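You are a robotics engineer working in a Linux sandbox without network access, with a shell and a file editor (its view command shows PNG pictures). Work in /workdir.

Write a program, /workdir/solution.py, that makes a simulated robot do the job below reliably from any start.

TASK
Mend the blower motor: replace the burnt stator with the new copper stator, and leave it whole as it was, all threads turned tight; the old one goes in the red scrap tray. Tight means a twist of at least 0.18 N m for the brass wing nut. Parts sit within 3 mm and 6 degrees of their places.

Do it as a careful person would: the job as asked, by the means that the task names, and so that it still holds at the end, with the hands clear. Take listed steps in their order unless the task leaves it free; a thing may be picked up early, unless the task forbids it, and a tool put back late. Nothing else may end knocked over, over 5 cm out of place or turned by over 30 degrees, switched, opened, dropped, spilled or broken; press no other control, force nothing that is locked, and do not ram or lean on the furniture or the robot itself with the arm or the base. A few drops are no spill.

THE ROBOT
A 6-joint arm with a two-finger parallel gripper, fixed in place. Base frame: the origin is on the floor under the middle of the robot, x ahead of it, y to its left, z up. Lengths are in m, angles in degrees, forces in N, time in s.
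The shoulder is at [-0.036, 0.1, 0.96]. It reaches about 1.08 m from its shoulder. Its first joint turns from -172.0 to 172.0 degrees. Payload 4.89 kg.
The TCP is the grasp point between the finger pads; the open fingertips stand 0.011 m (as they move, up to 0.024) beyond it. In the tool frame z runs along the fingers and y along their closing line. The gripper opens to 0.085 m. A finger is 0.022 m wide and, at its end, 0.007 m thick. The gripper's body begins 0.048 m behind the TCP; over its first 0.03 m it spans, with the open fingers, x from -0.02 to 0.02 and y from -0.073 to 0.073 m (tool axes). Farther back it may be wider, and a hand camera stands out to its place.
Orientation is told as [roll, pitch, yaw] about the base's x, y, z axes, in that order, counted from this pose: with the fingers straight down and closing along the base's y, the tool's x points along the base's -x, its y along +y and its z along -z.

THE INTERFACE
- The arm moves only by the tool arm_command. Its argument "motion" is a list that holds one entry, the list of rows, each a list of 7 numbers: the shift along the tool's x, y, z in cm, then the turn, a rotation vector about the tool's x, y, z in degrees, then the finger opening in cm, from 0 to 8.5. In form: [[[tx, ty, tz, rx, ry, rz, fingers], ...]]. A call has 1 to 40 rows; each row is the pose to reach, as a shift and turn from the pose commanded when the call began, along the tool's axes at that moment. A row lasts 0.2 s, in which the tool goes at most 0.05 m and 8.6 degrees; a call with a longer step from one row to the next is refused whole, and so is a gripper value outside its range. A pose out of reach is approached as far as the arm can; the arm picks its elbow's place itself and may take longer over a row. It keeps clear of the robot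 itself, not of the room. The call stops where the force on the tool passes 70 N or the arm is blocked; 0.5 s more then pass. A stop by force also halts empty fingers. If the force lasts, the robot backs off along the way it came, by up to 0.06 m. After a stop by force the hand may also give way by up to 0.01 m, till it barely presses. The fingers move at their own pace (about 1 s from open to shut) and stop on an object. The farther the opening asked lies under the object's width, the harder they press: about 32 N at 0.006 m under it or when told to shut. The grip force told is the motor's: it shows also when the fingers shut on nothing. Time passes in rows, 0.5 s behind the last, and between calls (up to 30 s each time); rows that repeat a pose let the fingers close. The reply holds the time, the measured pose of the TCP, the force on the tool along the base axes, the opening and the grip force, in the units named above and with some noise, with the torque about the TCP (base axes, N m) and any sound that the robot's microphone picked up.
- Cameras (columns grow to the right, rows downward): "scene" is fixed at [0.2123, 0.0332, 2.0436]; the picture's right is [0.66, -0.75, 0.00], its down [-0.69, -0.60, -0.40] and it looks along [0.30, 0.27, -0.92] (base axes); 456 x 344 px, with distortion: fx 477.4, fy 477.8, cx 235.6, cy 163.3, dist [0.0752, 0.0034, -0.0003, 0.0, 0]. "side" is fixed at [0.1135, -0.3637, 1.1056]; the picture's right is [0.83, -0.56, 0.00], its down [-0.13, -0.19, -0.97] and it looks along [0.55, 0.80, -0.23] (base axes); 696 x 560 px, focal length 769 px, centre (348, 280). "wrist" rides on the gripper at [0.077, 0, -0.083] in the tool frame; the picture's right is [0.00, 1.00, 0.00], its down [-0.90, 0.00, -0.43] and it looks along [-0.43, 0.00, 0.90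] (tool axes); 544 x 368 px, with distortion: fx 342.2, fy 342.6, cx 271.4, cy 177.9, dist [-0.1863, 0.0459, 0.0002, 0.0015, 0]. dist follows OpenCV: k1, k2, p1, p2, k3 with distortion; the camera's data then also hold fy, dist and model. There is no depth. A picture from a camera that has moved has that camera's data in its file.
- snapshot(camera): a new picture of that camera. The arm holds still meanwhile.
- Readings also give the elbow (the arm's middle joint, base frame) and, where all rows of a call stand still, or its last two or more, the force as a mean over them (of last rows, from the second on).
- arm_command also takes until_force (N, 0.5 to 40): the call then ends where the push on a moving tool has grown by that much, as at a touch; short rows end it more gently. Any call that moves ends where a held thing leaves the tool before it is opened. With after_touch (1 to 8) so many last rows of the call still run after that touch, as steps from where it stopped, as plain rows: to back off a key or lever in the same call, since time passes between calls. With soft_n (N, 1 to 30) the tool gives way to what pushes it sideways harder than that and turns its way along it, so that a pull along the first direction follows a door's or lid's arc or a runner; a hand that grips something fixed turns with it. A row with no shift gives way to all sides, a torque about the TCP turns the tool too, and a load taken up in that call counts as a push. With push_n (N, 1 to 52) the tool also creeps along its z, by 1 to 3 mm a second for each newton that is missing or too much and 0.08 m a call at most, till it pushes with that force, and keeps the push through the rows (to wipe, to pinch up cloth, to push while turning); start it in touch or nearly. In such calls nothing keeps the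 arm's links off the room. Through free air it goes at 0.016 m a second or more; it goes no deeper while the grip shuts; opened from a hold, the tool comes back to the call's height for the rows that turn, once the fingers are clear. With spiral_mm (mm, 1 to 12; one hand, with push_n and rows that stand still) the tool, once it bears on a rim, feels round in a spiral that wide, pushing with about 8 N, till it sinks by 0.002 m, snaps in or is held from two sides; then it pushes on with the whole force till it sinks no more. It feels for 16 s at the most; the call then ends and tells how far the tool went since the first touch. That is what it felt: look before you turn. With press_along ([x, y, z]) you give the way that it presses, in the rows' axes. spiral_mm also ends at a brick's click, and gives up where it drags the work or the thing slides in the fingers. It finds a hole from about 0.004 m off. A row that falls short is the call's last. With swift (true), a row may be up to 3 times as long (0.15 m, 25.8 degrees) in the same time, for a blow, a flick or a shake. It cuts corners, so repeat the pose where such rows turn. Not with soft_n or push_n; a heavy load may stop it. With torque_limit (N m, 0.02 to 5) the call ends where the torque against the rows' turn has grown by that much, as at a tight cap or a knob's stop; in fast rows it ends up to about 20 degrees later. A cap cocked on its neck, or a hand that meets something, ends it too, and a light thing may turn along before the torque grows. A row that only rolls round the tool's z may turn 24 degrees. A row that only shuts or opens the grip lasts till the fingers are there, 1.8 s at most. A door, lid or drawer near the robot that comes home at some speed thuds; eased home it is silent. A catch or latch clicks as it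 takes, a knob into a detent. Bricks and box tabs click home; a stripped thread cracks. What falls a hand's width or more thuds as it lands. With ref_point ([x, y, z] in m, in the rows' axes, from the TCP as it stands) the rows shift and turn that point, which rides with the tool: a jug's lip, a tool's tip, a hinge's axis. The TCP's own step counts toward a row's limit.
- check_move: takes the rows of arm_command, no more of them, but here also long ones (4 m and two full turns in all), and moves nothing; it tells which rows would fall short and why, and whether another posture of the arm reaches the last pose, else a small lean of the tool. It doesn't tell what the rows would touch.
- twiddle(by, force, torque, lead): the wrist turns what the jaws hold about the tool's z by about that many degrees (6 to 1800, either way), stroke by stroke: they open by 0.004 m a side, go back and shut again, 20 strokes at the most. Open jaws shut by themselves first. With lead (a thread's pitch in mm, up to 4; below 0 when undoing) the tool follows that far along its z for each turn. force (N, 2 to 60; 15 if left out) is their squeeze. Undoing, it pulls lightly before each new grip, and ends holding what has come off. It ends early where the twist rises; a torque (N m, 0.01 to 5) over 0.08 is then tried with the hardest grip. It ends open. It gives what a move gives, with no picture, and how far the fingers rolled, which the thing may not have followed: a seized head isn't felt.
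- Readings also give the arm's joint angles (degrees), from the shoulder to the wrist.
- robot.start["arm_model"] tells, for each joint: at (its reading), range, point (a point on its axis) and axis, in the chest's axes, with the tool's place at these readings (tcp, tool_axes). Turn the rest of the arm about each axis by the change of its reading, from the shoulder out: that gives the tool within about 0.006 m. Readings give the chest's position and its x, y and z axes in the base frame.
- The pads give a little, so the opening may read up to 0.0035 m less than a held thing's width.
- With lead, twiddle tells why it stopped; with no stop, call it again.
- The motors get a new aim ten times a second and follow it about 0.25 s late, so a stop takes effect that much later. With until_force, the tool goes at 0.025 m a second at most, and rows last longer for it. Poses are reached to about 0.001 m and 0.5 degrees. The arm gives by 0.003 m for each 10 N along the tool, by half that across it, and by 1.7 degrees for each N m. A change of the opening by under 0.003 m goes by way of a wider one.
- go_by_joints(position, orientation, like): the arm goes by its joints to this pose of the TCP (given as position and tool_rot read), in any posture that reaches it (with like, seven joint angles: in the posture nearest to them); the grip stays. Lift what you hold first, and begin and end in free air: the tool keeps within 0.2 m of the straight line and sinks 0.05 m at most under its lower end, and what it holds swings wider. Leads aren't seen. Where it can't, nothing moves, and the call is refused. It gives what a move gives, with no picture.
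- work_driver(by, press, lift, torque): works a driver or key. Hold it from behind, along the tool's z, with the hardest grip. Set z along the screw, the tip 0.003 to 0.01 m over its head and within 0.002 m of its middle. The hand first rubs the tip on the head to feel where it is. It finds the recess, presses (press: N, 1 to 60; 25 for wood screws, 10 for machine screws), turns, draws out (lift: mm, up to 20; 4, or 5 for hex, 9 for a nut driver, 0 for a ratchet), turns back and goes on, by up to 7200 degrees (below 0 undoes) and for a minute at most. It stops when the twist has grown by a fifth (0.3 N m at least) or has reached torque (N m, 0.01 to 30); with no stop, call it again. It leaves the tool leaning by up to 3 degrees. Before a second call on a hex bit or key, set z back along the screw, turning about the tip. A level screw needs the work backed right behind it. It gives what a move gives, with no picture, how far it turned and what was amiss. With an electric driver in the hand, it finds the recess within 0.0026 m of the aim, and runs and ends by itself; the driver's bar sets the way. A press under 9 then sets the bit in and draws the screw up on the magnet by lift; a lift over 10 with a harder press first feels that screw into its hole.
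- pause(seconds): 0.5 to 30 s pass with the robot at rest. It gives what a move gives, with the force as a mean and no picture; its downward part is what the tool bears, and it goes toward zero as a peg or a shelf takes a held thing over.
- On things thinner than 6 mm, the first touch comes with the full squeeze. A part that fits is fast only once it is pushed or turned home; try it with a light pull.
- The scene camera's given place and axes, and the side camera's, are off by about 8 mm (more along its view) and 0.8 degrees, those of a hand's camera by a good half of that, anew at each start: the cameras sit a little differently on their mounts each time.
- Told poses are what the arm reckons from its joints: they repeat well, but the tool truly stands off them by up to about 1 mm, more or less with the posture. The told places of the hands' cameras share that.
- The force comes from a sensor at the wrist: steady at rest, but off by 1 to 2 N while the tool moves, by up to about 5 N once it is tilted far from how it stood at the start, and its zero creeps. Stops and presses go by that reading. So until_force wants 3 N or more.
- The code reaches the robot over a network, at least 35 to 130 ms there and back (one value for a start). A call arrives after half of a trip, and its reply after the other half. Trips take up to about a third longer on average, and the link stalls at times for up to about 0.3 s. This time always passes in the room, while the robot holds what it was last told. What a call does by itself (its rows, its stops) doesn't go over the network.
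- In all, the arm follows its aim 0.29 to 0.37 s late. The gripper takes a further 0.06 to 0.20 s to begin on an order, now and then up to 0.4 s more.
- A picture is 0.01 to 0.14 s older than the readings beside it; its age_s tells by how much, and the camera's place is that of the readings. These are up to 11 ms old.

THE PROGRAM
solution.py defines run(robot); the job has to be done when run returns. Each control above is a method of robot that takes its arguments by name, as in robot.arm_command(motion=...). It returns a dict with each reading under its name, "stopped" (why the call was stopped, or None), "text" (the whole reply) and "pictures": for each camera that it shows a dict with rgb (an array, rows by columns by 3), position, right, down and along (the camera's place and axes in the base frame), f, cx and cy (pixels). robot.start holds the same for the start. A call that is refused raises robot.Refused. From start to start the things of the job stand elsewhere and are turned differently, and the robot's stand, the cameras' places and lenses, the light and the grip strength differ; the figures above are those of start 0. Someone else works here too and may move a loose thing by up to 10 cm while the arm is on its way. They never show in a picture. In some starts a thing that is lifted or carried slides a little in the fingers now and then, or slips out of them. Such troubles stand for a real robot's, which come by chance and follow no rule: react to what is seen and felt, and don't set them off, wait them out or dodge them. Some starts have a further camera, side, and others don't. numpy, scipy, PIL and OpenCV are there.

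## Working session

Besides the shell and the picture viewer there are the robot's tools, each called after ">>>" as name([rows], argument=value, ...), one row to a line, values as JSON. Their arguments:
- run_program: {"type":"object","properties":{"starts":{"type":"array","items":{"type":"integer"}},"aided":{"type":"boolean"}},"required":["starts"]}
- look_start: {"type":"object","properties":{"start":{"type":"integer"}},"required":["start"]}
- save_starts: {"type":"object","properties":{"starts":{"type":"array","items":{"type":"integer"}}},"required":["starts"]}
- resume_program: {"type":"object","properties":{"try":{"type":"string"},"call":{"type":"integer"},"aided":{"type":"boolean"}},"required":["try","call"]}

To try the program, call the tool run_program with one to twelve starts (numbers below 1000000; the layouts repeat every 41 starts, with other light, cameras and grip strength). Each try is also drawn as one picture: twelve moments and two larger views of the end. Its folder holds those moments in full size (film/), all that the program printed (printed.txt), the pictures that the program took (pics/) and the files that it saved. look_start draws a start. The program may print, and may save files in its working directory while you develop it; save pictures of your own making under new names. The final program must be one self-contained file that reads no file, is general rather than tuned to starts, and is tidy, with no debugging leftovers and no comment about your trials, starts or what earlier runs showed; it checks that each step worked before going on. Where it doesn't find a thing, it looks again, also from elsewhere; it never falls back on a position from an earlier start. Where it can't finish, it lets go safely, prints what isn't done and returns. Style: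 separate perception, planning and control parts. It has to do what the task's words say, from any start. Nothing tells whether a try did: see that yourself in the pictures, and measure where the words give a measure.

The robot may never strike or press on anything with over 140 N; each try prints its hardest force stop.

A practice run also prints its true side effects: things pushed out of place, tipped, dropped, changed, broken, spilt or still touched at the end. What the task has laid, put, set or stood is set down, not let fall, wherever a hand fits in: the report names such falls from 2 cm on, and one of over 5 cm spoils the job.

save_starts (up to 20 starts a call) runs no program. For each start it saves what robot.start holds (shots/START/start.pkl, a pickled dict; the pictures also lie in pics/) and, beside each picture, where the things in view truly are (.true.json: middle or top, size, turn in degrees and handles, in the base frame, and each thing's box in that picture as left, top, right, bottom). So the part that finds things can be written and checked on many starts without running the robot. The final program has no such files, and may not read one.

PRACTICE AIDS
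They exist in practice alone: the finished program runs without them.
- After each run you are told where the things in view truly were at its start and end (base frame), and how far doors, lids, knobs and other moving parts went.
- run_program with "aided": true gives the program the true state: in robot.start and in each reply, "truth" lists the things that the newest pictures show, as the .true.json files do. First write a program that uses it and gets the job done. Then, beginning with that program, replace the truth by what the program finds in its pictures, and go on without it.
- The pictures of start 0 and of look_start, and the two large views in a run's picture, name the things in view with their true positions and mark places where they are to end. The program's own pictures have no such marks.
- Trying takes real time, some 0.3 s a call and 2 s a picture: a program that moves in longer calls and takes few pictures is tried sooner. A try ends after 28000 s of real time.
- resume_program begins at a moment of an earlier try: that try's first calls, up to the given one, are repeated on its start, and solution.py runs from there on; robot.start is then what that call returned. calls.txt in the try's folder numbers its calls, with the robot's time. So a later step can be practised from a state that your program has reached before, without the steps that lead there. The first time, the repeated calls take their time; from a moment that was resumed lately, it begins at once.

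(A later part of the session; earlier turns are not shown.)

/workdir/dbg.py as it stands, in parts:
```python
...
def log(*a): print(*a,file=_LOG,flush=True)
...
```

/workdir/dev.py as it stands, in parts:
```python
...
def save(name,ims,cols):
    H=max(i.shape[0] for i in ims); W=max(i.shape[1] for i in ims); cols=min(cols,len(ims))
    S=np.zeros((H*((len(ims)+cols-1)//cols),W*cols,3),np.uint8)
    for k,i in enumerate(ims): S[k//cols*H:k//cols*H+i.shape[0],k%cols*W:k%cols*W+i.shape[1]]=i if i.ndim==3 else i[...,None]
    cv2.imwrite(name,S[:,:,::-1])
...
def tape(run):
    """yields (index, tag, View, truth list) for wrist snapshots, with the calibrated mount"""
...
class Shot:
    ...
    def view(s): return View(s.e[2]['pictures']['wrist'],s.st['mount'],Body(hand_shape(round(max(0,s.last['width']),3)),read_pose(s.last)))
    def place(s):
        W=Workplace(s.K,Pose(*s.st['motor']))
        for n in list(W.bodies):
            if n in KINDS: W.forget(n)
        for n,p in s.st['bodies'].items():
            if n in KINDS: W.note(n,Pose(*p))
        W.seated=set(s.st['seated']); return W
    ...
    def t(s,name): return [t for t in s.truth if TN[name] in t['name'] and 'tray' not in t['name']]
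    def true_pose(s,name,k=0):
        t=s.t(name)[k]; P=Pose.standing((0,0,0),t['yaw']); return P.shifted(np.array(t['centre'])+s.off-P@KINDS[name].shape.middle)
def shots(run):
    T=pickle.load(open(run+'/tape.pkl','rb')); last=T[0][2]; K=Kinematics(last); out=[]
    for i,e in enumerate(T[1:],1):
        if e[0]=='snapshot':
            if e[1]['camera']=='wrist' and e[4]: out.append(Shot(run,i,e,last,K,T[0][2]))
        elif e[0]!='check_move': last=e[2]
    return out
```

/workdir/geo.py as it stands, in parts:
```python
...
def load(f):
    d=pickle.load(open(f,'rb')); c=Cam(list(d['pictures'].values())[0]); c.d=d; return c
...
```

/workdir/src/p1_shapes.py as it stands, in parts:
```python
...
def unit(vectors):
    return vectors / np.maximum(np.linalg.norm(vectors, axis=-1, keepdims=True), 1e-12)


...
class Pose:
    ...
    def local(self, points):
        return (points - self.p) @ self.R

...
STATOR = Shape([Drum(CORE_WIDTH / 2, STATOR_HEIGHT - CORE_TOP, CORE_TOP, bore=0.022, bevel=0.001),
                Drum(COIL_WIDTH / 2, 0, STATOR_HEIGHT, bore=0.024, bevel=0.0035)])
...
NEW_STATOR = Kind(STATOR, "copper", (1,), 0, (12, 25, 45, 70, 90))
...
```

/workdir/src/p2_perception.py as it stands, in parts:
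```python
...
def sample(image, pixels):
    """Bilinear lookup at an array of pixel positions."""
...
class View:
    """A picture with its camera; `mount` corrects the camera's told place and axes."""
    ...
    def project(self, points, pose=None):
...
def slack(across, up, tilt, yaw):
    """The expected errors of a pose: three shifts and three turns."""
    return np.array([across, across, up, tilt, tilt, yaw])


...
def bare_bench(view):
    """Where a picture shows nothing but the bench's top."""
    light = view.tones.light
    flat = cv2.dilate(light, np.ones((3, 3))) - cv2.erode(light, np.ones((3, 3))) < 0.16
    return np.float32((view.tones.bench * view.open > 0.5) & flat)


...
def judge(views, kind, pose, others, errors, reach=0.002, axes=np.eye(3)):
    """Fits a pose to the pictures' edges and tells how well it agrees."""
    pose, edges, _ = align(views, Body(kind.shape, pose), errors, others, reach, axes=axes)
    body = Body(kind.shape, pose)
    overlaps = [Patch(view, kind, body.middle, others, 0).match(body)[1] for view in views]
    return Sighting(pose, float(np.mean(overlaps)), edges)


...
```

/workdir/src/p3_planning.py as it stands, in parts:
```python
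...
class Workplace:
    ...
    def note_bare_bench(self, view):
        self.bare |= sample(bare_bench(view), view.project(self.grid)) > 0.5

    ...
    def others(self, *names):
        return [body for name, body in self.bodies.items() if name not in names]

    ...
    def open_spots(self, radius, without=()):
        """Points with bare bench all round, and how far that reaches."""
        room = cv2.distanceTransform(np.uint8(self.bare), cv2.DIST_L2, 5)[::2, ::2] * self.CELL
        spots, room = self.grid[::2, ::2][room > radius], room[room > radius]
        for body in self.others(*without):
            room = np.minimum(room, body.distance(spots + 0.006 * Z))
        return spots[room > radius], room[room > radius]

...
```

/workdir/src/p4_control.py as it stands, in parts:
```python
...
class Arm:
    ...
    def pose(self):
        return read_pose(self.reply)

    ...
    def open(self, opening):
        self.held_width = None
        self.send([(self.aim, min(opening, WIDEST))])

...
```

>>> run_program(starts=[1,2,8,15,16,20], aided=true)

```text
start 1: the program ran to its end; ended at 1074 s after 582 calls; force stops 0; side effects: none; picture: runs/024_start1/film.png
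truly, at the start (base frame, m): new copper stator middle [0.784, 0.445, 0.754], turned -54.0 degrees; motor rotor middle [0.672, 0.502, 0.818], turned -45.0 degrees; motor end shield middle [0.672, 0.502, 0.821], turned -45.0 degrees; brass wing nut middle [0.638, 0.536, 0.837], turned -45.0 degrees; brass wing nut middle [0.705, 0.469, 0.837], turned -45.0 degrees; burnt stator middle [0.672, 0.502, 0.797], turned -45.0 degrees; motor scrap top [0.732, 0.281, 0.739], turned -59.0 degrees; red scrap tray middle [0.732, 0.281, 0.749], turned -59.0 degrees
truly, at the end (base frame, m): new copper stator middle [0.672, 0.502, 0.797], turned -60.0 degrees; motor rotor middle [0.672, 0.502, 0.818], turned -46.0 degrees; motor end shield middle [0.672, 0.502, 0.821], turned -45.0 degrees; brass wing nut middle [0.638, 0.536, 0.837], turned -123.0 degrees; brass wing nut middle [0.705, 0.469, 0.837], turned 42.0 degrees; burnt stator middle [0.735, 0.281, 0.758], turned -44.0 degrees; motor scrap top [0.732, 0.281, 0.739], turned -59.0 degrees; blower motor leaflet middle [0.87, 0.659, 0.868], turned -46.0 degrees; rotor block middle [0.615, 0.679, 0.747], turned -45.0 degrees; red scrap tray middle [0.732, 0.281, 0.749], turned -59.0 degrees
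fit the end shield: the end shield is not where it was; starting the step again
Done: the new stator is in, both nuts are tight and the old stator is in the tray.
calls 582 t 1074.2 cpu 34

start 2: the program ran to its end; ended at 1070 s after 599 calls; force stops 0; side effects: none; picture: runs/024_start2/film.png
truly, at the start (base frame, m): new copper stator middle [0.596, 0.375, 0.754], turned -154.0 degrees; motor rotor middle [0.68, 0.53, 0.818], turned -90.0 degrees; motor end shield middle [0.68, 0.53, 0.821], turned -90.0 degrees; brass wing nut middle [0.68, 0.577, 0.837], turned -90.0 degrees; brass wing nut middle [0.68, 0.483, 0.837], turned -90.0 degrees; burnt stator middle [0.68, 0.53, 0.797], turned -90.0 degrees; motor scrap top [0.672, 0.239, 0.739], turned -89.0 degrees; red scrap tray middle [0.672, 0.239, 0.749], turned -89.0 degrees
truly, at the end (base frame, m): new copper stator middle [0.68, 0.53, 0.797], turned -127.0 degrees; motor rotor middle [0.68, 0.53, 0.818], turned -90.0 degrees; motor end shield middle [0.68, 0.53, 0.821], turned -89.0 degrees; brass wing nut middle [0.68, 0.577, 0.837], turned 52.0 degrees; brass wing nut middle [0.68, 0.483, 0.837], turned 36.0 degrees; burnt stator middle [0.675, 0.24, 0.758], turned -104.0 degrees; motor scrap top [0.672, 0.239, 0.739], turned -89.0 degrees; blower motor leaflet middle [0.929, 0.533, 0.868], turned -88.0 degrees; rotor block middle [0.765, 0.695, 0.747], turned -90.0 degrees; red scrap tray middle [0.672, 0.239, 0.749], turned -89.0 degrees
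Done: the new stator is in, both nuts are tight and the old stator is in the tray.
calls 599 t 1070.4 cpu 22

start 8: the program ran to its end; ended at 1104 s after 622 calls; force stops 0; side effects: none; picture: runs/024_start8/film.png
truly, at the start (base frame, m): new copper stator middle [0.638, 0.517, 0.754], turned -153.0 degrees; motor rotor middle [0.68, 0.63, 0.818], turned -90.0 degrees; motor end shield middle [0.68, 0.63, 0.821], turned -90.0 degrees; brass wing nut middle [0.68, 0.677, 0.837], turned -90.0 degrees; brass wing nut middle [0.68, 0.583, 0.837], turned -90.0 degrees; burnt stator middle [0.68, 0.63, 0.797], turned -90.0 degrees; motor scrap top [0.605, 0.345, 0.739], turned -89.0 degrees
truly, at the end (base frame, m): new copper stator middle [0.68, 0.63, 0.797], turned -130.0 degrees; motor rotor middle [0.68, 0.63, 0.818], turned -90.0 degrees; motor end shield middle [0.68, 0.63, 0.821], turned -89.0 degrees; brass wing nut middle [0.68, 0.677, 0.837], turned 64.0 degrees; brass wing nut middle [0.68, 0.583, 0.837], turned 46.0 degrees; burnt stator middle [0.608, 0.345, 0.758], turned -103.0 degrees; motor scrap top [0.605, 0.345, 0.739], turned -89.0 degrees; blower motor leaflet middle [0.941, 0.617, 0.868], turned -89.0 degrees; rotor block middle [0.765, 0.795, 0.747], turned -90.0 degrees; red scrap tray middle [0.605, 0.345, 0.749], turned -89.0 degrees
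fit the end shield: the part slipped out of the fingers; starting the step again
screw the left nut on: the nut has not taken the thread; starting the step again
Done: the new stator is in, both nuts are tight and the old stator is in the tray.
calls 622 t 1104.0 cpu 37

start 15: the program ran to its end; ended at 1044 s after 583 calls; force stops 0; side effects: none; picture: runs/024_start15/film.png
truly, at the start (base frame, m): new copper stator middle [0.799, -0.362, 0.754], turned 147.0 degrees; motor rotor middle [0.714, -0.318, 0.818], turned -135.0 degrees; motor end shield middle [0.714, -0.318, 0.821], turned -135.0 degrees; brass wing nut middle [0.747, -0.285, 0.837], turned -135.0 degrees; brass wing nut middle [0.681, -0.351, 0.837], turned -135.0 degrees; burnt stator middle [0.714, -0.318, 0.797], turned -135.0 degrees; motor scrap top [0.547, -0.506, 0.739], turned -158.0 degrees; green lead middle [0.293, -0.597, 0.738]; green plug middle [0.381, -0.648, 0.741], turned -135.0 degrees; green plug middle [0.344, -0.684, 0.741], turned -135.0 degrees; red scrap tray middle [0.547, -0.506, 0.749], turned -158.0 degrees; red plug middle [0.282, -0.747, 0.741], turned -135.0 degrees; red lead middle [0.194, -0.696, 0.738]; red plug middle [0.245, -0.783, 0.741], turned -135.0 degrees
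truly, at the end (base frame, m): new copper stator middle [0.714, -0.318, 0.797], turned 136.0 degrees; motor rotor middle [0.714, -0.318, 0.818], turned -135.0 degrees; motor end shield middle [0.714, -0.318, 0.821], turned -135.0 degrees; brass wing nut middle [0.747, -0.285, 0.837], turned 170.0 degrees; brass wing nut middle [0.681, -0.351, 0.837], turned 153.0 degrees; burnt stator middle [0.551, -0.507, 0.758], turned 178.0 degrees; motor scrap top [0.547, -0.506, 0.739], turned -158.0 degrees; blower motor leaflet middle [0.891, -0.501, 0.868], turned -133.0 degrees; rotor block middle [0.891, -0.261, 0.747], turned -135.0 degrees; red scrap tray middle [0.547, -0.506, 0.749], turned -158.0 degrees
Done: the new stator is in, both nuts are tight and the old stator is in the tray.
calls 583 t 1043.9 cpu 27

start 16: the program ran to its end; ended at 169 s after 64 calls; force stops 0; side effects: none; picture: runs/024_start16/film.png
truly, at the start (base frame, m): new copper stator middle [0.71, -0.386, 0.754], turned -44.0 degrees; motor rotor middle [0.644, -0.318, 0.818], turned -135.0 degrees; motor end shield middle [0.644, -0.318, 0.821], turned -135.0 degrees; brass wing nut middle [0.677, -0.285, 0.837], turned -135.0 degrees; brass wing nut middle [0.61, -0.351, 0.837], turned -135.0 degrees; burnt stator middle [0.644, -0.318, 0.797], turned -135.0 degrees; motor scrap top [0.458, -0.409, 0.739], turned 103.0 degrees
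truly, at the end (base frame, m): new copper stator middle [0.71, -0.386, 0.754], turned -44.0 degrees; motor rotor middle [0.644, -0.318, 0.818], turned -135.0 degrees; motor end shield middle [0.644, -0.318, 0.822], turned -135.0 degrees; brass wing nut middle [0.677, -0.285, 0.837], turned -135.0 degrees; brass wing nut middle [0.61, -0.351, 0.842], turned -135.0 degrees; burnt stator middle [0.644, -0.318, 0.797], turned -135.0 degrees; motor scrap top [0.458, -0.409, 0.739], turned 103.0 degrees; red scrap tray middle [0.458, -0.409, 0.749], turned 103.0 degrees; blower motor leaflet middle [0.804, -0.514, 0.868], turned -135.0 degrees; rotor block middle [0.82, -0.261, 0.747], turned -135.0 degrees
Stopping, as there is no free spot for the right nut. Not done: take the right nut off; take the left nut off; take the end shield off; put the old stator in the tray; fit the new stator; fit the end shield; screw the right nut on; screw the left nut on; tighten the nuts; check the finished work.
calls 64 t 169.1 cpu 17

start 20: the program ran to its end; ended at 201 s after 90 calls; force stops 0; side effects: none; picture: runs/024_start20/film.png
truly, at the start (base frame, m): new copper stator middle [0.646, 0.405, 0.754], turned -151.0 degrees; motor rotor middle [0.78, 0.48, 0.818], turned -90.0 degrees; motor end shield middle [0.78, 0.48, 0.821], turned -90.0 degrees; brass wing nut middle [0.78, 0.527, 0.837], turned -90.0 degrees; brass wing nut middle [0.78, 0.433, 0.837], turned -90.0 degrees; burnt stator middle [0.78, 0.48, 0.797], turned -90.0 degrees; motor scrap top [0.805, 0.295, 0.739], turned 26.0 degrees
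truly, at the end (base frame, m): new copper stator middle [0.646, 0.405, 0.754], turned -151.0 degrees; motor rotor middle [0.78, 0.48, 0.818], turned -90.0 degrees; motor end shield middle [0.78, 0.48, 0.821], turned -90.0 degrees; brass wing nut middle [0.78, 0.527, 0.837], turned -90.0 degrees; brass wing nut middle [0.78, 0.433, 0.837], turned -90.0 degrees; burnt stator middle [0.78, 0.48, 0.797], turned -90.0 degrees; motor scrap top [0.805, 0.295, 0.739], turned 26.0 degrees; red scrap tray middle [0.805, 0.295, 0.749], turned 26.0 degrees; blower motor leaflet middle [1.018, 0.501, 0.868], turned -91.0 degrees; rotor block middle [0.865, 0.645, 0.747], turned -90.0 degrees
take the right nut off: the nut is not on its stud; starting the step again
take the right nut off: the nut is not on its stud; starting the step again
take the right nut off: the nut is not on its stud; starting the step again
take the right nut off: the nut is not on its stud; starting the step again
take the right nut off: the nut is not on its stud; starting the step again
take the right nut off: the nut is not on its stud; starting the step again
take the right nut off: the nut is not on its stud; starting the step again
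take the right nut off: the nut is not on its stud; starting the step again
Stopping, as the same step goes wrong again and again. Not done: take the right nut off; take the left nut off; take the end shield off; put the old stator in the tray; fit the new stator; fit the end shield; screw the right nut on; screw the left nut on; tighten the nuts; check the finished work.
calls 90 t 201.4 cpu 14
```

```bash
cd /workdir && echo 16; grep -v '^  ' runs/024_start16/log.txt | cut -c1-200; echo 20; head -36 runs/024_start20/log.txt | tail -22 | cut -c1-220; for s in 1 2 8 15; do echo == $s; grep -E '^(TIGHT|HUB|PRESS|SPIRAL|UPSET|LOAD|PHASE)' runs/024_start$s/log.txt | cut -c1-330; done
```

```text
16
STEP find the motor, the tray and the new stator call 0 t 0.0
CAL 6 [-1.1988 -0.0089  0.668 ] 0.01887919483183964 0 [ 0.0002  0.0011 -0.0082 -0.82   -0.0226 -0.0866]
FIND tray ov 0.94 ed 0.42 err [ 0.2 -2.   0.7] tilt 0/0 dyaw -0.7;
FIND new stator ov 0.49 ed 0.69 err [-0.2  0.2  0.7] tilt 0/0 dyaw -1.0;
STEP take the right nut off call 15 t 25.5
IDENT 19 left nut ov 0.65 ed 0.65 err [-0.  -0.3  0.5] tilt 0/0 dyaw 0.4
HUB -0.84
CAL 6 [-1.2377  0.0135 -0.1674] 0.028629777859066508 0 [ 0.0002  0.0007 -0.0074 -0.8383 -0.0234 -0.0883]
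TOOK right nut lean 0 in part 0 w 0.0032/0.0032
STUCK 60 there is no free spot for the right nut
STUCK 61 there is no free spot for the right nut
20
  14 t25 _p.survey.move 8  0.7651 0.4887 0.9145 | -0.1 -0.1 -10.7 F 0.7 0.2 -0.1 Tz -0.01 w 0.0852 0.1  
  15 snap wrist _p.survey
CAL 6 [-0.4487  0.3567  4.4898] -0.0035447171809721567 0 [-0.003  -0.0017 -0.0061 -0.2416 -0.3365 -0.1675]
  16 t28 look_at.go.move 10  0.5914 0.3262 1.0357 | -0.1 0.1 31.3 F 0.8 0.6 -0.5 Tz -0.01 w 0.0852 0.1  
  17 snap wrist _p.survey.look_at
FIND tray ov 0.92 ed 0.45 err [ 1.5 -0.1  4.5] tilt 0/0 dyaw -0.5;
FIND new stator ov 0.53 ed 0.70 err [-0.8 -0.   4.5] tilt 0/0 dyaw 16.0;
STEP take the right nut off call 17 t 28.3
  18 t32 examine.go.move 9  0.7788 0.433 0.9208 | 0.1 0.0 -13.9 F 0.3 0.2 0.1 Tz -0.01 w 0.0852 0.1  
  19 snap wrist take_nut_off.locate.examine
  20 t35 examine.go.move 14  0.7791 0.4332 0.9208 | 0.1 -0.1 75.9 F 0.0 0.8 -0.3 Tz -0.02 w 0.0852 0.1  
  21 snap wrist take_nut_off.locate.examine
IDENT 21 left nut ov 0.58 ed 0.70 err [-0.3  0.5  5. ] tilt 0/0 dyaw -0.2
  22 t38 reach_nut.go.move 5  0.7798 0.4335 0.9091 | 0.2 -0.1 89.6 F 0.5 0.2 -0.1 Tz -0.02 w 0.0096 0.0  
  23 t41 reach_nut.find_hub.move 10  0.7795 0.4334 0.8745 | 0.2 -0.1 89.5 F 0.61 0.54 -0.35 Tz 0.0 w 0.0096 0.0  
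  24 t44 reach_nut.find_hub.feel 12 until=3 0.7795 0.4335 0.8624 | 0.2 -0.1 89.5 F 0.3 0.4 0.3 Tz -0.01 w 0.0096 0.1  
UPSET 24 the nut is not on its stud
  25 t46 _p.recover.open 1  0.7795 0.4335 0.8624 | 0.2 -0.1 90.0 F 0.15 0.57 0.44 Tz 0.0 w 0.0175 0.1  
  26 t49 _p.recover.feel 12 until=20 0.7794 0.4333 0.9125 | 0.1 -0.1 90.0 F 0.7 0.3 -0.8 Tz -0.03 w 0.0175 0.0  
  27 t53 examine.go.move 16  0.7793 0.4334 0.9209 | 0.0 -0.1 -13.8 F 1.0 0.4 -0.5 Tz -0.01 w 0.0852 0.1  
  28 snap wrist take_nut_off.locate.examine
  29 t56 examine.go.move 14  0.7791 0.4336 0.921 | 0.2 -0.1 76.2 F 0.5 0.5 0.0 Tz 0.0 w 0.0852 0.0  
== 1
HUB -0.36
HUB -0.10
PHASE err [ 0.5 -0.   0.1] tilt 0/0 dyaw 15.1
LOAD new stator [-0.15 -0.34  0.08] [-0. -1. -0.]
PRESS new stator -0.28
UPSET 167 the end shield is not where it was
LOAD end shield [-0.41 -0.35  0.16] [ 0.   0.2 -0.4]
PRESS end shield -0.16
LOAD right nut [ 0.37 -0.07  0.11] [ 0.   0.1 -0. ]
SPIRAL 7.3 : [-0.001, 0.0022, -0.0071]
HUB 4.80
LOAD left nut [-0.48 -0.04 -0.17] [ 0.  0. -0.]
HUB 4.60
TIGHT False yaw 71 -178:0.04 -120:0.04
TIGHT False yaw 78 -178:0.03 -120:0.03
TIGHT False yaw 11 -118:0.03 -60:0.05
TIGHT False yaw 18 -118:0.03 -60:0.03
TIGHT False yaw -49 -58:0.04 -0:0.03
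TIGHT False yaw -42 -58:0.05 -0:0.07
TIGHT True yaw 88 2:0.10 5:0.10 7:0.12 10:0.12 12:0.11 15:0.15 16:0.13 18:0.14 19:0.13 21:0.18 22:0.15 24:0.16 25:0.19 27:0.18 28:0.19 30:0.19 31:0.19 33:0.19 34:0.22 36:0.24 37:0.22 39:0.24 40:0.29 42:0.29 43:0.27 45:0.32 43:-0.06
TIGHT True yaw -78 2:0.15 4:0.11 6:0.12 9:0.16 10:0.14 12:0.14 13:0.15 15:0.17 16:0.19 18:0.19 19:0.18 21:0.20 22:0.22 24:0.24 25:0.23 27:0.22 28:0.21 30:0.24 31:0.24 33:0.26 34:0.27 36:0.29 37:0.34 36:-0.09
TIGHT True yaw 87 46:0.32 44:0.03
== 2
HUB -0.37
HUB 0.00
PHASE err [-1.8 -1.  -0.2] tilt 0/0 dyaw -7.6
LOAD new stator [-0.09  0.54 -0.  ] [ 0.  -0.5 -0. ]
PRESS new stator -0.38
LOAD end shield [0.27 0.3  0.83] [0.  0.1 0.6]
PRESS end shield -0.06
LOAD right nut [0.33 0.02 0.11] [ 0. -0.  0.]
SPIRAL 4.9 : [-0.0001, -0.0001, 0.0]
HUB 4.60
LOAD left nut [-0.36  0.05 -0.11] [ 0.   0.1 -0. ]
SPIRAL 5.1 : [0.0, 0.0, 0.0]
HUB 4.50
TIGHT False yaw -62 -178:0.05 -120:0.04
TIGHT False yaw -56 -178:0.05 -120:0.04
TIGHT False yaw 58 -118:0.05 -60:0.04
TIGHT False yaw 64 -118:0.04 -60:0.06
TIGHT False yaw -2 -58:0.04 -0:0.05
TIGHT False yaw 4 -58:0.03 -0:0.08
TIGHT True yaw -53 2:0.10 5:0.11 7:0.11 10:0.12 12:0.14 14:0.14 15:0.15 17:0.16 18:0.14 20:0.16 21:0.14 23:0.15 24:0.17 26:0.17 27:0.18 29:0.23 30:0.19 32:0.22 33:0.21 35:0.22 36:0.21 38:0.25 39:0.28 41:0.25 42:0.31 44:0.29 45:0.27 47:0.28 48:0.32 50:0.31 51:0.31 53:0.34 51:-0.09
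TIGHT True yaw -38 2:0.15 4:0.15 5:0.14 8:0.13 10:0.19 12:0.17 13:0.18 15:0.17 16:0.19 18:0.18 19:0.21 21:0.21 22:0.22 24:0.23 25:0.27 27:0.27 28:0.26 30:0.28 31:0.27 33:0.26 34:0.27 36:0.30 37:0.30 39:0.31 40:0.31 42:0.33 43:0.35 42:0.00
TIGHT True yaw -54 54:0.47 52:0.04
== 8
HUB 4.55
HUB -0.10
PHASE err [-0.9  0.7 -0.4] tilt 0/0 dyaw -4.5
LOAD new stator [-1.2   0.15 -0.25] [ 0.  -0.8 -0. ]
PRESS new stator -0.48
UPSET 187 the part slipped out of the fingers
LOAD end shield [1.32 0.29 1.14] [0.  0.5 1. ]
PRESS end shield -0.16
LOAD right nut [0.58 0.09 0.21] [0. 0. 0.]
HUB 4.60
LOAD left nut [0.16 0.01 0.04] [-0.  0.  0.]
HUB 4.71
UPSET 290 the nut has not taken the thread
HUB 3.61
HUB 0.10
TIGHT False yaw -56 -42:0.03 15:0.03
TIGHT False yaw -54 -178:0.04 -120:0.04
TIGHT False yaw 64 18:0.04 75:0.03
TIGHT False yaw 66 -117:0.03 -60:0.05
TIGHT False yaw 4 78:0.03 135:0.06
TIGHT False yaw 6 -57:0.05 0:0.12
TIGHT True yaw -43 138:0.10 140:0.11 143:0.12 145:0.13 148:0.12 150:0.14 152:0.15 153:0.17 155:0.19 156:0.15 158:0.20 159:0.20 161:0.20 162:0.21 164:0.20 165:0.22 167:0.25 168:0.23 170:0.24 171:0.24 173:0.27 174:0.31 176:0.27 177:0.29 179:0.29 180:0.31 182:0.32 183:0.33 182:-0.01
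TIGHT True yaw -25 3:0.16 4:0.17 6:0.19 7:0.18 9:0.21 10:0.20 12:0.20 13:0.23 15:0.25 16:0.21 18:0.23 19:0.22 21:0.24 22:0.29 24:0.24 25:0.27 27:0.33 28:0.28 30:0.27 31:0.30 33:0.36 31:-0.01
TIGHT True yaw -44 184:0.39 183:0.01
== 15
PHASE err [-0.6  0.6  0.4] tilt 0/0 dyaw -0.6
HUB -0.98
HUB 0.20
PHASE err [-0.7  0.5 -0.6] tilt 0/0 dyaw 0.4
LOAD new stator [-0.83 -0.01 -0.15] [ 0.  -1.3 -0. ]
PRESS new stator 0.02
LOAD end shield [-0.42 -0.02 -0.25] [ 0.  -0.1 -0.1]
PRESS end shield 0.34
LOAD right nut [-0.    0.04 -0.01] [-0.  0.  0.]
HUB 4.80
LOAD left nut [-0.01  0.06 -0.  ] [ 0. -0. -0.]
HUB 4.80
TIGHT False yaw -85 -178:0.06 -120:0.07
TIGHT False yaw -78 -178:0.06 -120:0.06
TIGHT False yaw 35 -118:0.07 -60:0.08
TIGHT False yaw 42 -118:0.08 -60:0.07
TIGHT False yaw -25 -58:0.06 -0:0.08
TIGHT False yaw -18 -58:0.08 -0:0.12
TIGHT True yaw -70 2:0.11 5:0.12 7:0.15 10:0.15 12:0.15 15:0.16 16:0.19 18:0.16 19:0.16 21:0.19 22:0.17 24:0.20 25:0.21 27:0.19 28:0.24 30:0.19 31:0.21 33:0.22 34:0.25 36:0.25 37:0.26 39:0.28 40:0.28 42:0.31 43:0.33 45:0.33 46:0.36 45:-0.05
TIGHT True yaw -54 2:0.18 4:0.16 6:0.18 8:0.18 9:0.20 11:0.19 12:0.20 14:0.19 15:0.24 17:0.22 18:0.21 20:0.23 21:0.22 23:0.23 24:0.23 26:0.27 27:0.30 29:0.27 30:0.28 32:0.30 33:0.29 35:0.30 36:0.33 38:0.37 36:-0.05
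TIGHT True yaw -71 47:0.40 46:-0.03
```

```bash
cd /workdir && grep -B9 -A1 'UPSET 290' runs/024_start8/log.txt | cut -c1-200; grep -B6 'UPSET 167' runs/024_start1/log.txt | cut -c1-200;  cat > t20.py <<'E'
exec(open('dev.py').read())
S=shots('runs/024_start16'); T=pickle.load(open('runs/024_start16/tape.pkl','rb'))
W=S[-1].place(); ims=[]
first=[(i,e) for i,e in enumerate(T) if e[0]=='snapshot' and e[1]['camera']=='wrist'][0]
vs=[View(first[1][2]['pictures']['wrist']),[s for s in S if 'look_at' in s.tag][0].view()]
for v in vs:
    W.note_bare_bench(v); ims+=[v.rgb,np.uint8(bare_bench(v)*255)]
ims.append(cv2.resize(np.uint8(W.bare[::-1]*255),None,fx=2,fy=2))
print(W.open_spots(0.027)[0].shape)
save('v/a.png',ims,2)
E
python3 t20.py
```

```text
  282 t639 _p.fit_nut.run_down 9 torqu=0.22 0.6793 0.6765 0.8672 | 1.1 0.7 -81.2 F 5.7 1.0 -0.9 Tz 0.03 w 0.0032 22.9  
  283 t645 fit_nut.run_down.grip 12  0.6794 0.6773 0.8668 | -1.1 -0.9 99.3 F 0.38 -0.53 -1.36 Tz 0.04 w 0.0032 22.5  
  284 t647 _p.fit_nut.run_down 9 torqu=0.22 0.6793 0.6766 0.8663 | 1.4 0.5 -80.9 F 3.4 -1.8 -0.9 Tz 0.02 w 0.0032 22.8  
  285 t652 fit_nut.run_down.grip 12  0.679 0.6771 0.8671 | -1.2 -0.7 99.2 F 0.98 -0.59 -1.74 Tz -0.01 w 0.0032 22.4  
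  286 t654 _p.fit_nut.run_down 9 torqu=0.22 0.6793 0.6764 0.8664 | 1.2 0.7 -81.2 F 5.0 1.2 -1.3 Tz 0.02 w 0.0032 22.7  
  287 t656 run_down.is_held_down.force 2  0.6794 0.6764 0.8664 | 1.1 0.8 -81.2 F 4.61 0.48 -1.2 Tz 0.03 w 0.0032 22.6  
  288 t657 run_down.is_held_down.move 2  0.6794 0.6763 0.8664 | 1.0 0.9 -81.2 F 4.0 -0.8 -4.1 Tz 0.03 w 0.0032 22.9  
  289 t658 run_down.is_held_down.force 2  0.6794 0.6763 0.8664 | 1.0 0.9 -81.2 F 4.24 -0.63 -4.11 Tz 0.03 w 0.0032 22.4  
  290 t659 fit_nut.run_down.feel 4 until=3 0.6794 0.6763 0.8664 | 1.0 1.0 -81.2 F 3.6 -0.9 -1.0 Tz 0.03 w 0.0032 22.5  
UPSET 290 the nut has not taken the thread
  291 t661 _p.recover.open 1  0.6789 0.6774 0.8663 | 1.0 1.0 -80.7 F 1.05 -1.06 -1.64 Tz 0.0 w 0.0158 0.1  
  163 snap wrist fit_shield.locate.examine
  164 t404 examine.go.move 14  0.511 0.4505 0.8787 | -0.1 -0.1 -1.4 F 0.8 -0.6 -0.1 Tz 0.01 w 0.0852 0.1  
  165 snap wrist fit_shield.locate.examine
IDENT 165 end shield ov 0.90 ed 0.89 err [-0.1 -0.  -0.4] tilt 0/0 dyaw -0.3
  166 t410 pick.go.move 7  0.5338 0.449 0.8011 | -0.1 0.0 29.8 F 0.2 -0.4 -0.2 Tz 0.0 w 0.0452 0.1  
  167 snap wrist pick_anyhow.pick.confirm
UPSET 167 the end shield is not where it was
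(1215, 3)
```

View /workdir/v/a.png

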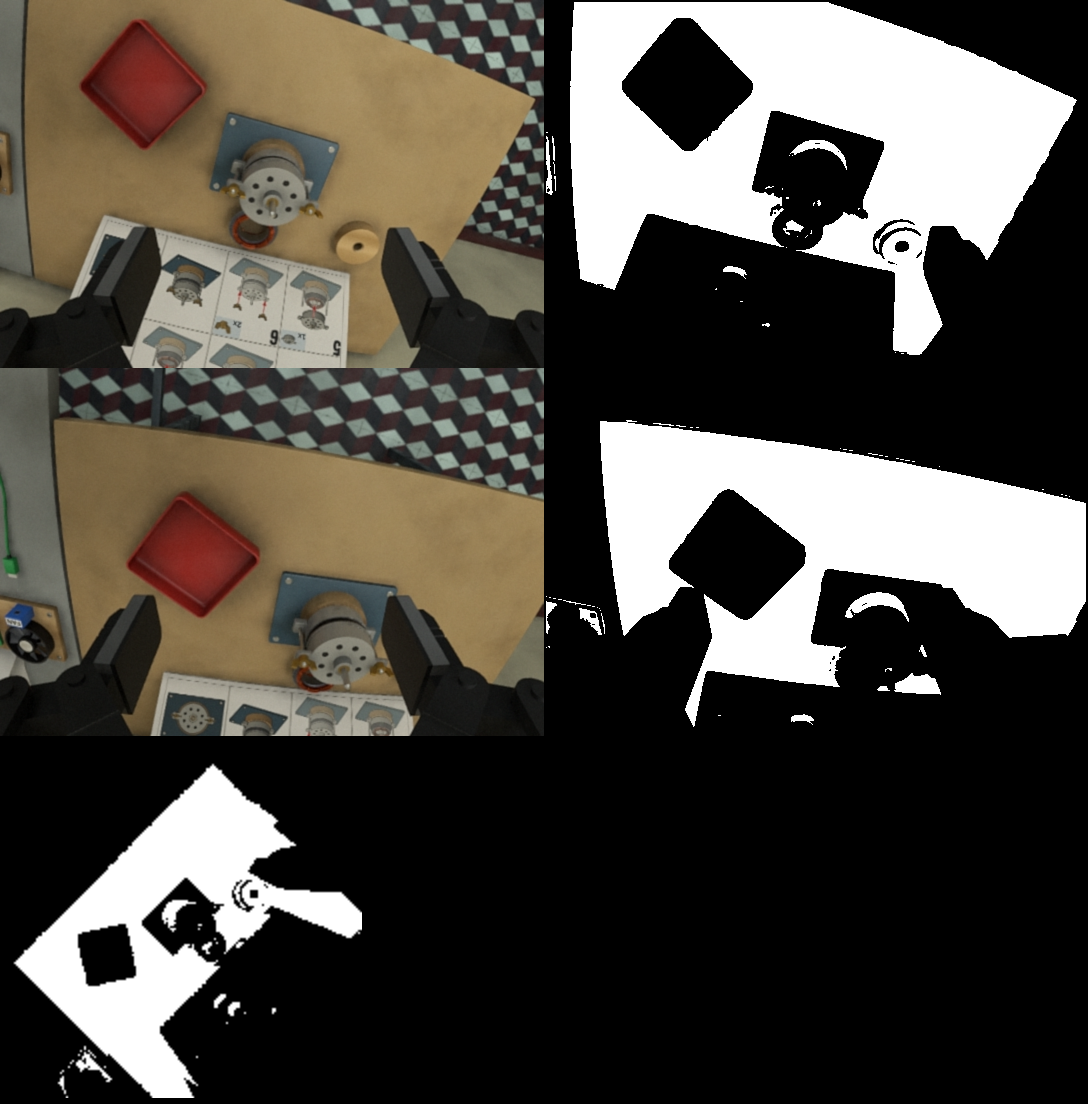

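```bash
cd /workdir && grep -A14 'UPSET 167' runs/024_start1/log.txt | grep -v '^  ' | cut -c1-200; cat > t21.py <<'E'
exec(open('dev.py').read())
D=[]
for run in sorted(glob.glob('runs/019_*')+glob.glob('runs/02[4-9]_*')):
    for s in shots(run):
        if s.t('new stator') and 'new stator' in s.st['bodies'] and ('examine' in s.tag or 'confirm' in s.tag or 'locate' in s.tag) and not s.t('new stator')[0].get('tilt'):
            P=s.true_pose('new stator')
            if P.p[2]>0.745: continue
            v=s.view()
            if np.linalg.norm(v.pose.p-P.p)>0.25 or abs(v.project(P@STATOR.middle)-v.centre).max()>110: continue
            f=judge([v],NEW_STATOR,P,s.place().others('new stator'),slack(.001,0,0,0))
            D.append((s.id,s.tag[-7:],v,f.pose))
print(len(D))
a=np.radians(np.arange(0,360,2.)); e=np.c_[np.cos(a),np.sin(a),0*a]; res=[]
for feat in ('copper','light','red'):
  for side in ('all','near','far'):
    for r in np.arange(.021,.035,.0005):
      for z in np.arange(.029,.041,.001):
        H=[]
        for _,tag,v,P in D:
            if feat=='red' and not hasattr(v,'rd'): v.rd=np.log(v.smooth[...,0]+6)-np.log(v.smooth[...,2]+6)
            img=v.rd if feat=='red' else getattr(v.tones,feat)
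            c=sample(img,v.project(P@(r*e+z*Z))); k=e@unit(P.local(v.pose.p)*(1,1,0))
            w={'all':1+0*k,'near':np.maximum(k,0),'far':np.maximum(-k,0)}[side]
            c=c-np.convolve(np.r_[c,c,c],np.ones(23)/23,'same')[180:360]
            H.append(np.mean(w*c*np.exp(8j*a)))
        H=np.array(H); m=H.mean()
        res.append((abs(m)/np.sqrt(np.mean(abs(H-m)**2)),feat,side,r,z,np.degrees(np.angle(m))/8,abs(m)))
res.sort(reverse=True)
for x in res[:25]: print('%.2f %s %s r%.4f z%.3f ph %.1f amp %.3f'%x)
E
python3 t21.py
```

```text
UPSET 167 the end shield is not where it was
FIND end shield ov 0.92 ed 0.90 err [ 0.5  0.2 -0.4] tilt 0/0 dyaw 0.1; ov 0.49 ed 0.48 err [143.6 -28.8  94.6] tilt 44/0 dyaw -46.2;
IDENT 175 end shield ov 0.90 ed 0.88 err [ 0.9  0.2 -0.4] tilt 0/0 dyaw 0.1
JUDGE 177 end shield ov 0.88 ed 0.78 err [ 0.4  0.  -0.4] tilt 0/0 dyaw 0.1
24
4.47 copper far r0.0300 z0.035 ph -0.1 amp 0.056
4.39 red far r0.0290 z0.037 ph 0.3 amp 0.042
4.07 red far r0.0280 z0.038 ph 0.3 amp 0.036
4.02 copper far r0.0295 z0.036 ph 0.2 amp 0.061
4.00 red far r0.0295 z0.037 ph 0.0 amp 0.033
3.90 red far r0.0300 z0.036 ph 0.1 amp 0.044
3.58 red far r0.0295 z0.036 ph 0.3 amp 0.048
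3.53 copper far r0.0290 z0.036 ph -0.2 amp 0.048
3.47 copper all r0.0295 z0.036 ph 0.1 amp 0.094
3.45 red far r0.0305 z0.036 ph -0.1 amp 0.031
3.42 red far r0.0305 z0.035 ph 0.2 amp 0.049
3.40 copper far r0.0305 z0.034 ph -0.3 amp 0.047
3.39 copper far r0.0295 z0.035 ph -0.5 amp 0.037
3.38 red all r0.0290 z0.037 ph 0.1 amp 0.072
3.38 light near r0.0300 z0.029 ph 0.2 amp 0.026
3.37 copper far r0.0310 z0.034 ph 0.0 amp 0.052
3.31 red far r0.0310 z0.034 ph -0.0 amp 0.048
3.30 copper far r0.0285 z0.037 ph 0.2 amp 0.054
3.30 red far r0.0285 z0.038 ph 0.1 amp 0.031
3.28 red far r0.0300 z0.035 ph 0.0 amp 0.047
3.24 copper far r0.0315 z0.033 ph -0.0 amp 0.044
3.17 red far r0.0270 z0.039 ph 0.4 amp 0.029
3.15 red far r0.0285 z0.037 ph 0.3 amp 0.042
3.14 copper all r0.0300 z0.035 ph -0.2 amp 0.087
3.09 light near r0.0305 z0.030 ph 0.4 amp 0.024/workdir/t21.py:27: RuntimeWarning: invalid value encountered in scalar divide
  res.append((abs(m)/np.sqrt(np.mean(abs(H-m)**2)),feat,side,r,z,np.degrees(np.angle(m))/8,abs(m)))
```

```bash
cd /workdir && ls && ls src && wc -l src/* && cat build.sh
```

```text
__pycache__
build.sh
cal0.py
cal1.py
dbg.py
dev.py
ex1.py
ex10.py
ex11.py
ex2.py
ex3.py
ex4.py
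ex5.py
ex6.py
ex7.py
ex8.py
ex9.py
exA.py
exB.py
exC.py
exD.py
exS.py
geo.py
lib0.py
pics
pk.py
reach.py
runs
sheet.py
shots
solution.py
src
src_bak1
src_bak2
st0.py
start0
t1.py
t10.py
t11.py
t12.py
t13.py
t14.py
t15.py
t16.py
t17.py
t18.py
t19.py
t2.py
t20.py
t21.py
t3.py
t4.py
t5.py
t6.py
t7.py
t8.py
t9.py
tab.py
v
p1_shapes.py
p2_perception.py
p3_planning.py
p4_control.py
p5_job.py
  352 src/p1_shapes.py
  464 src/p2_perception.py
  397 src/p3_planning.py
  495 src/p4_control.py
  231 src/p5_job.py
 1939 total
#!/bin/sh
cd /workdir; cat src/p[0-9]_*.py "$@" > solution.py; python3 -m py_compile solution.py && wc -l solution.py
```

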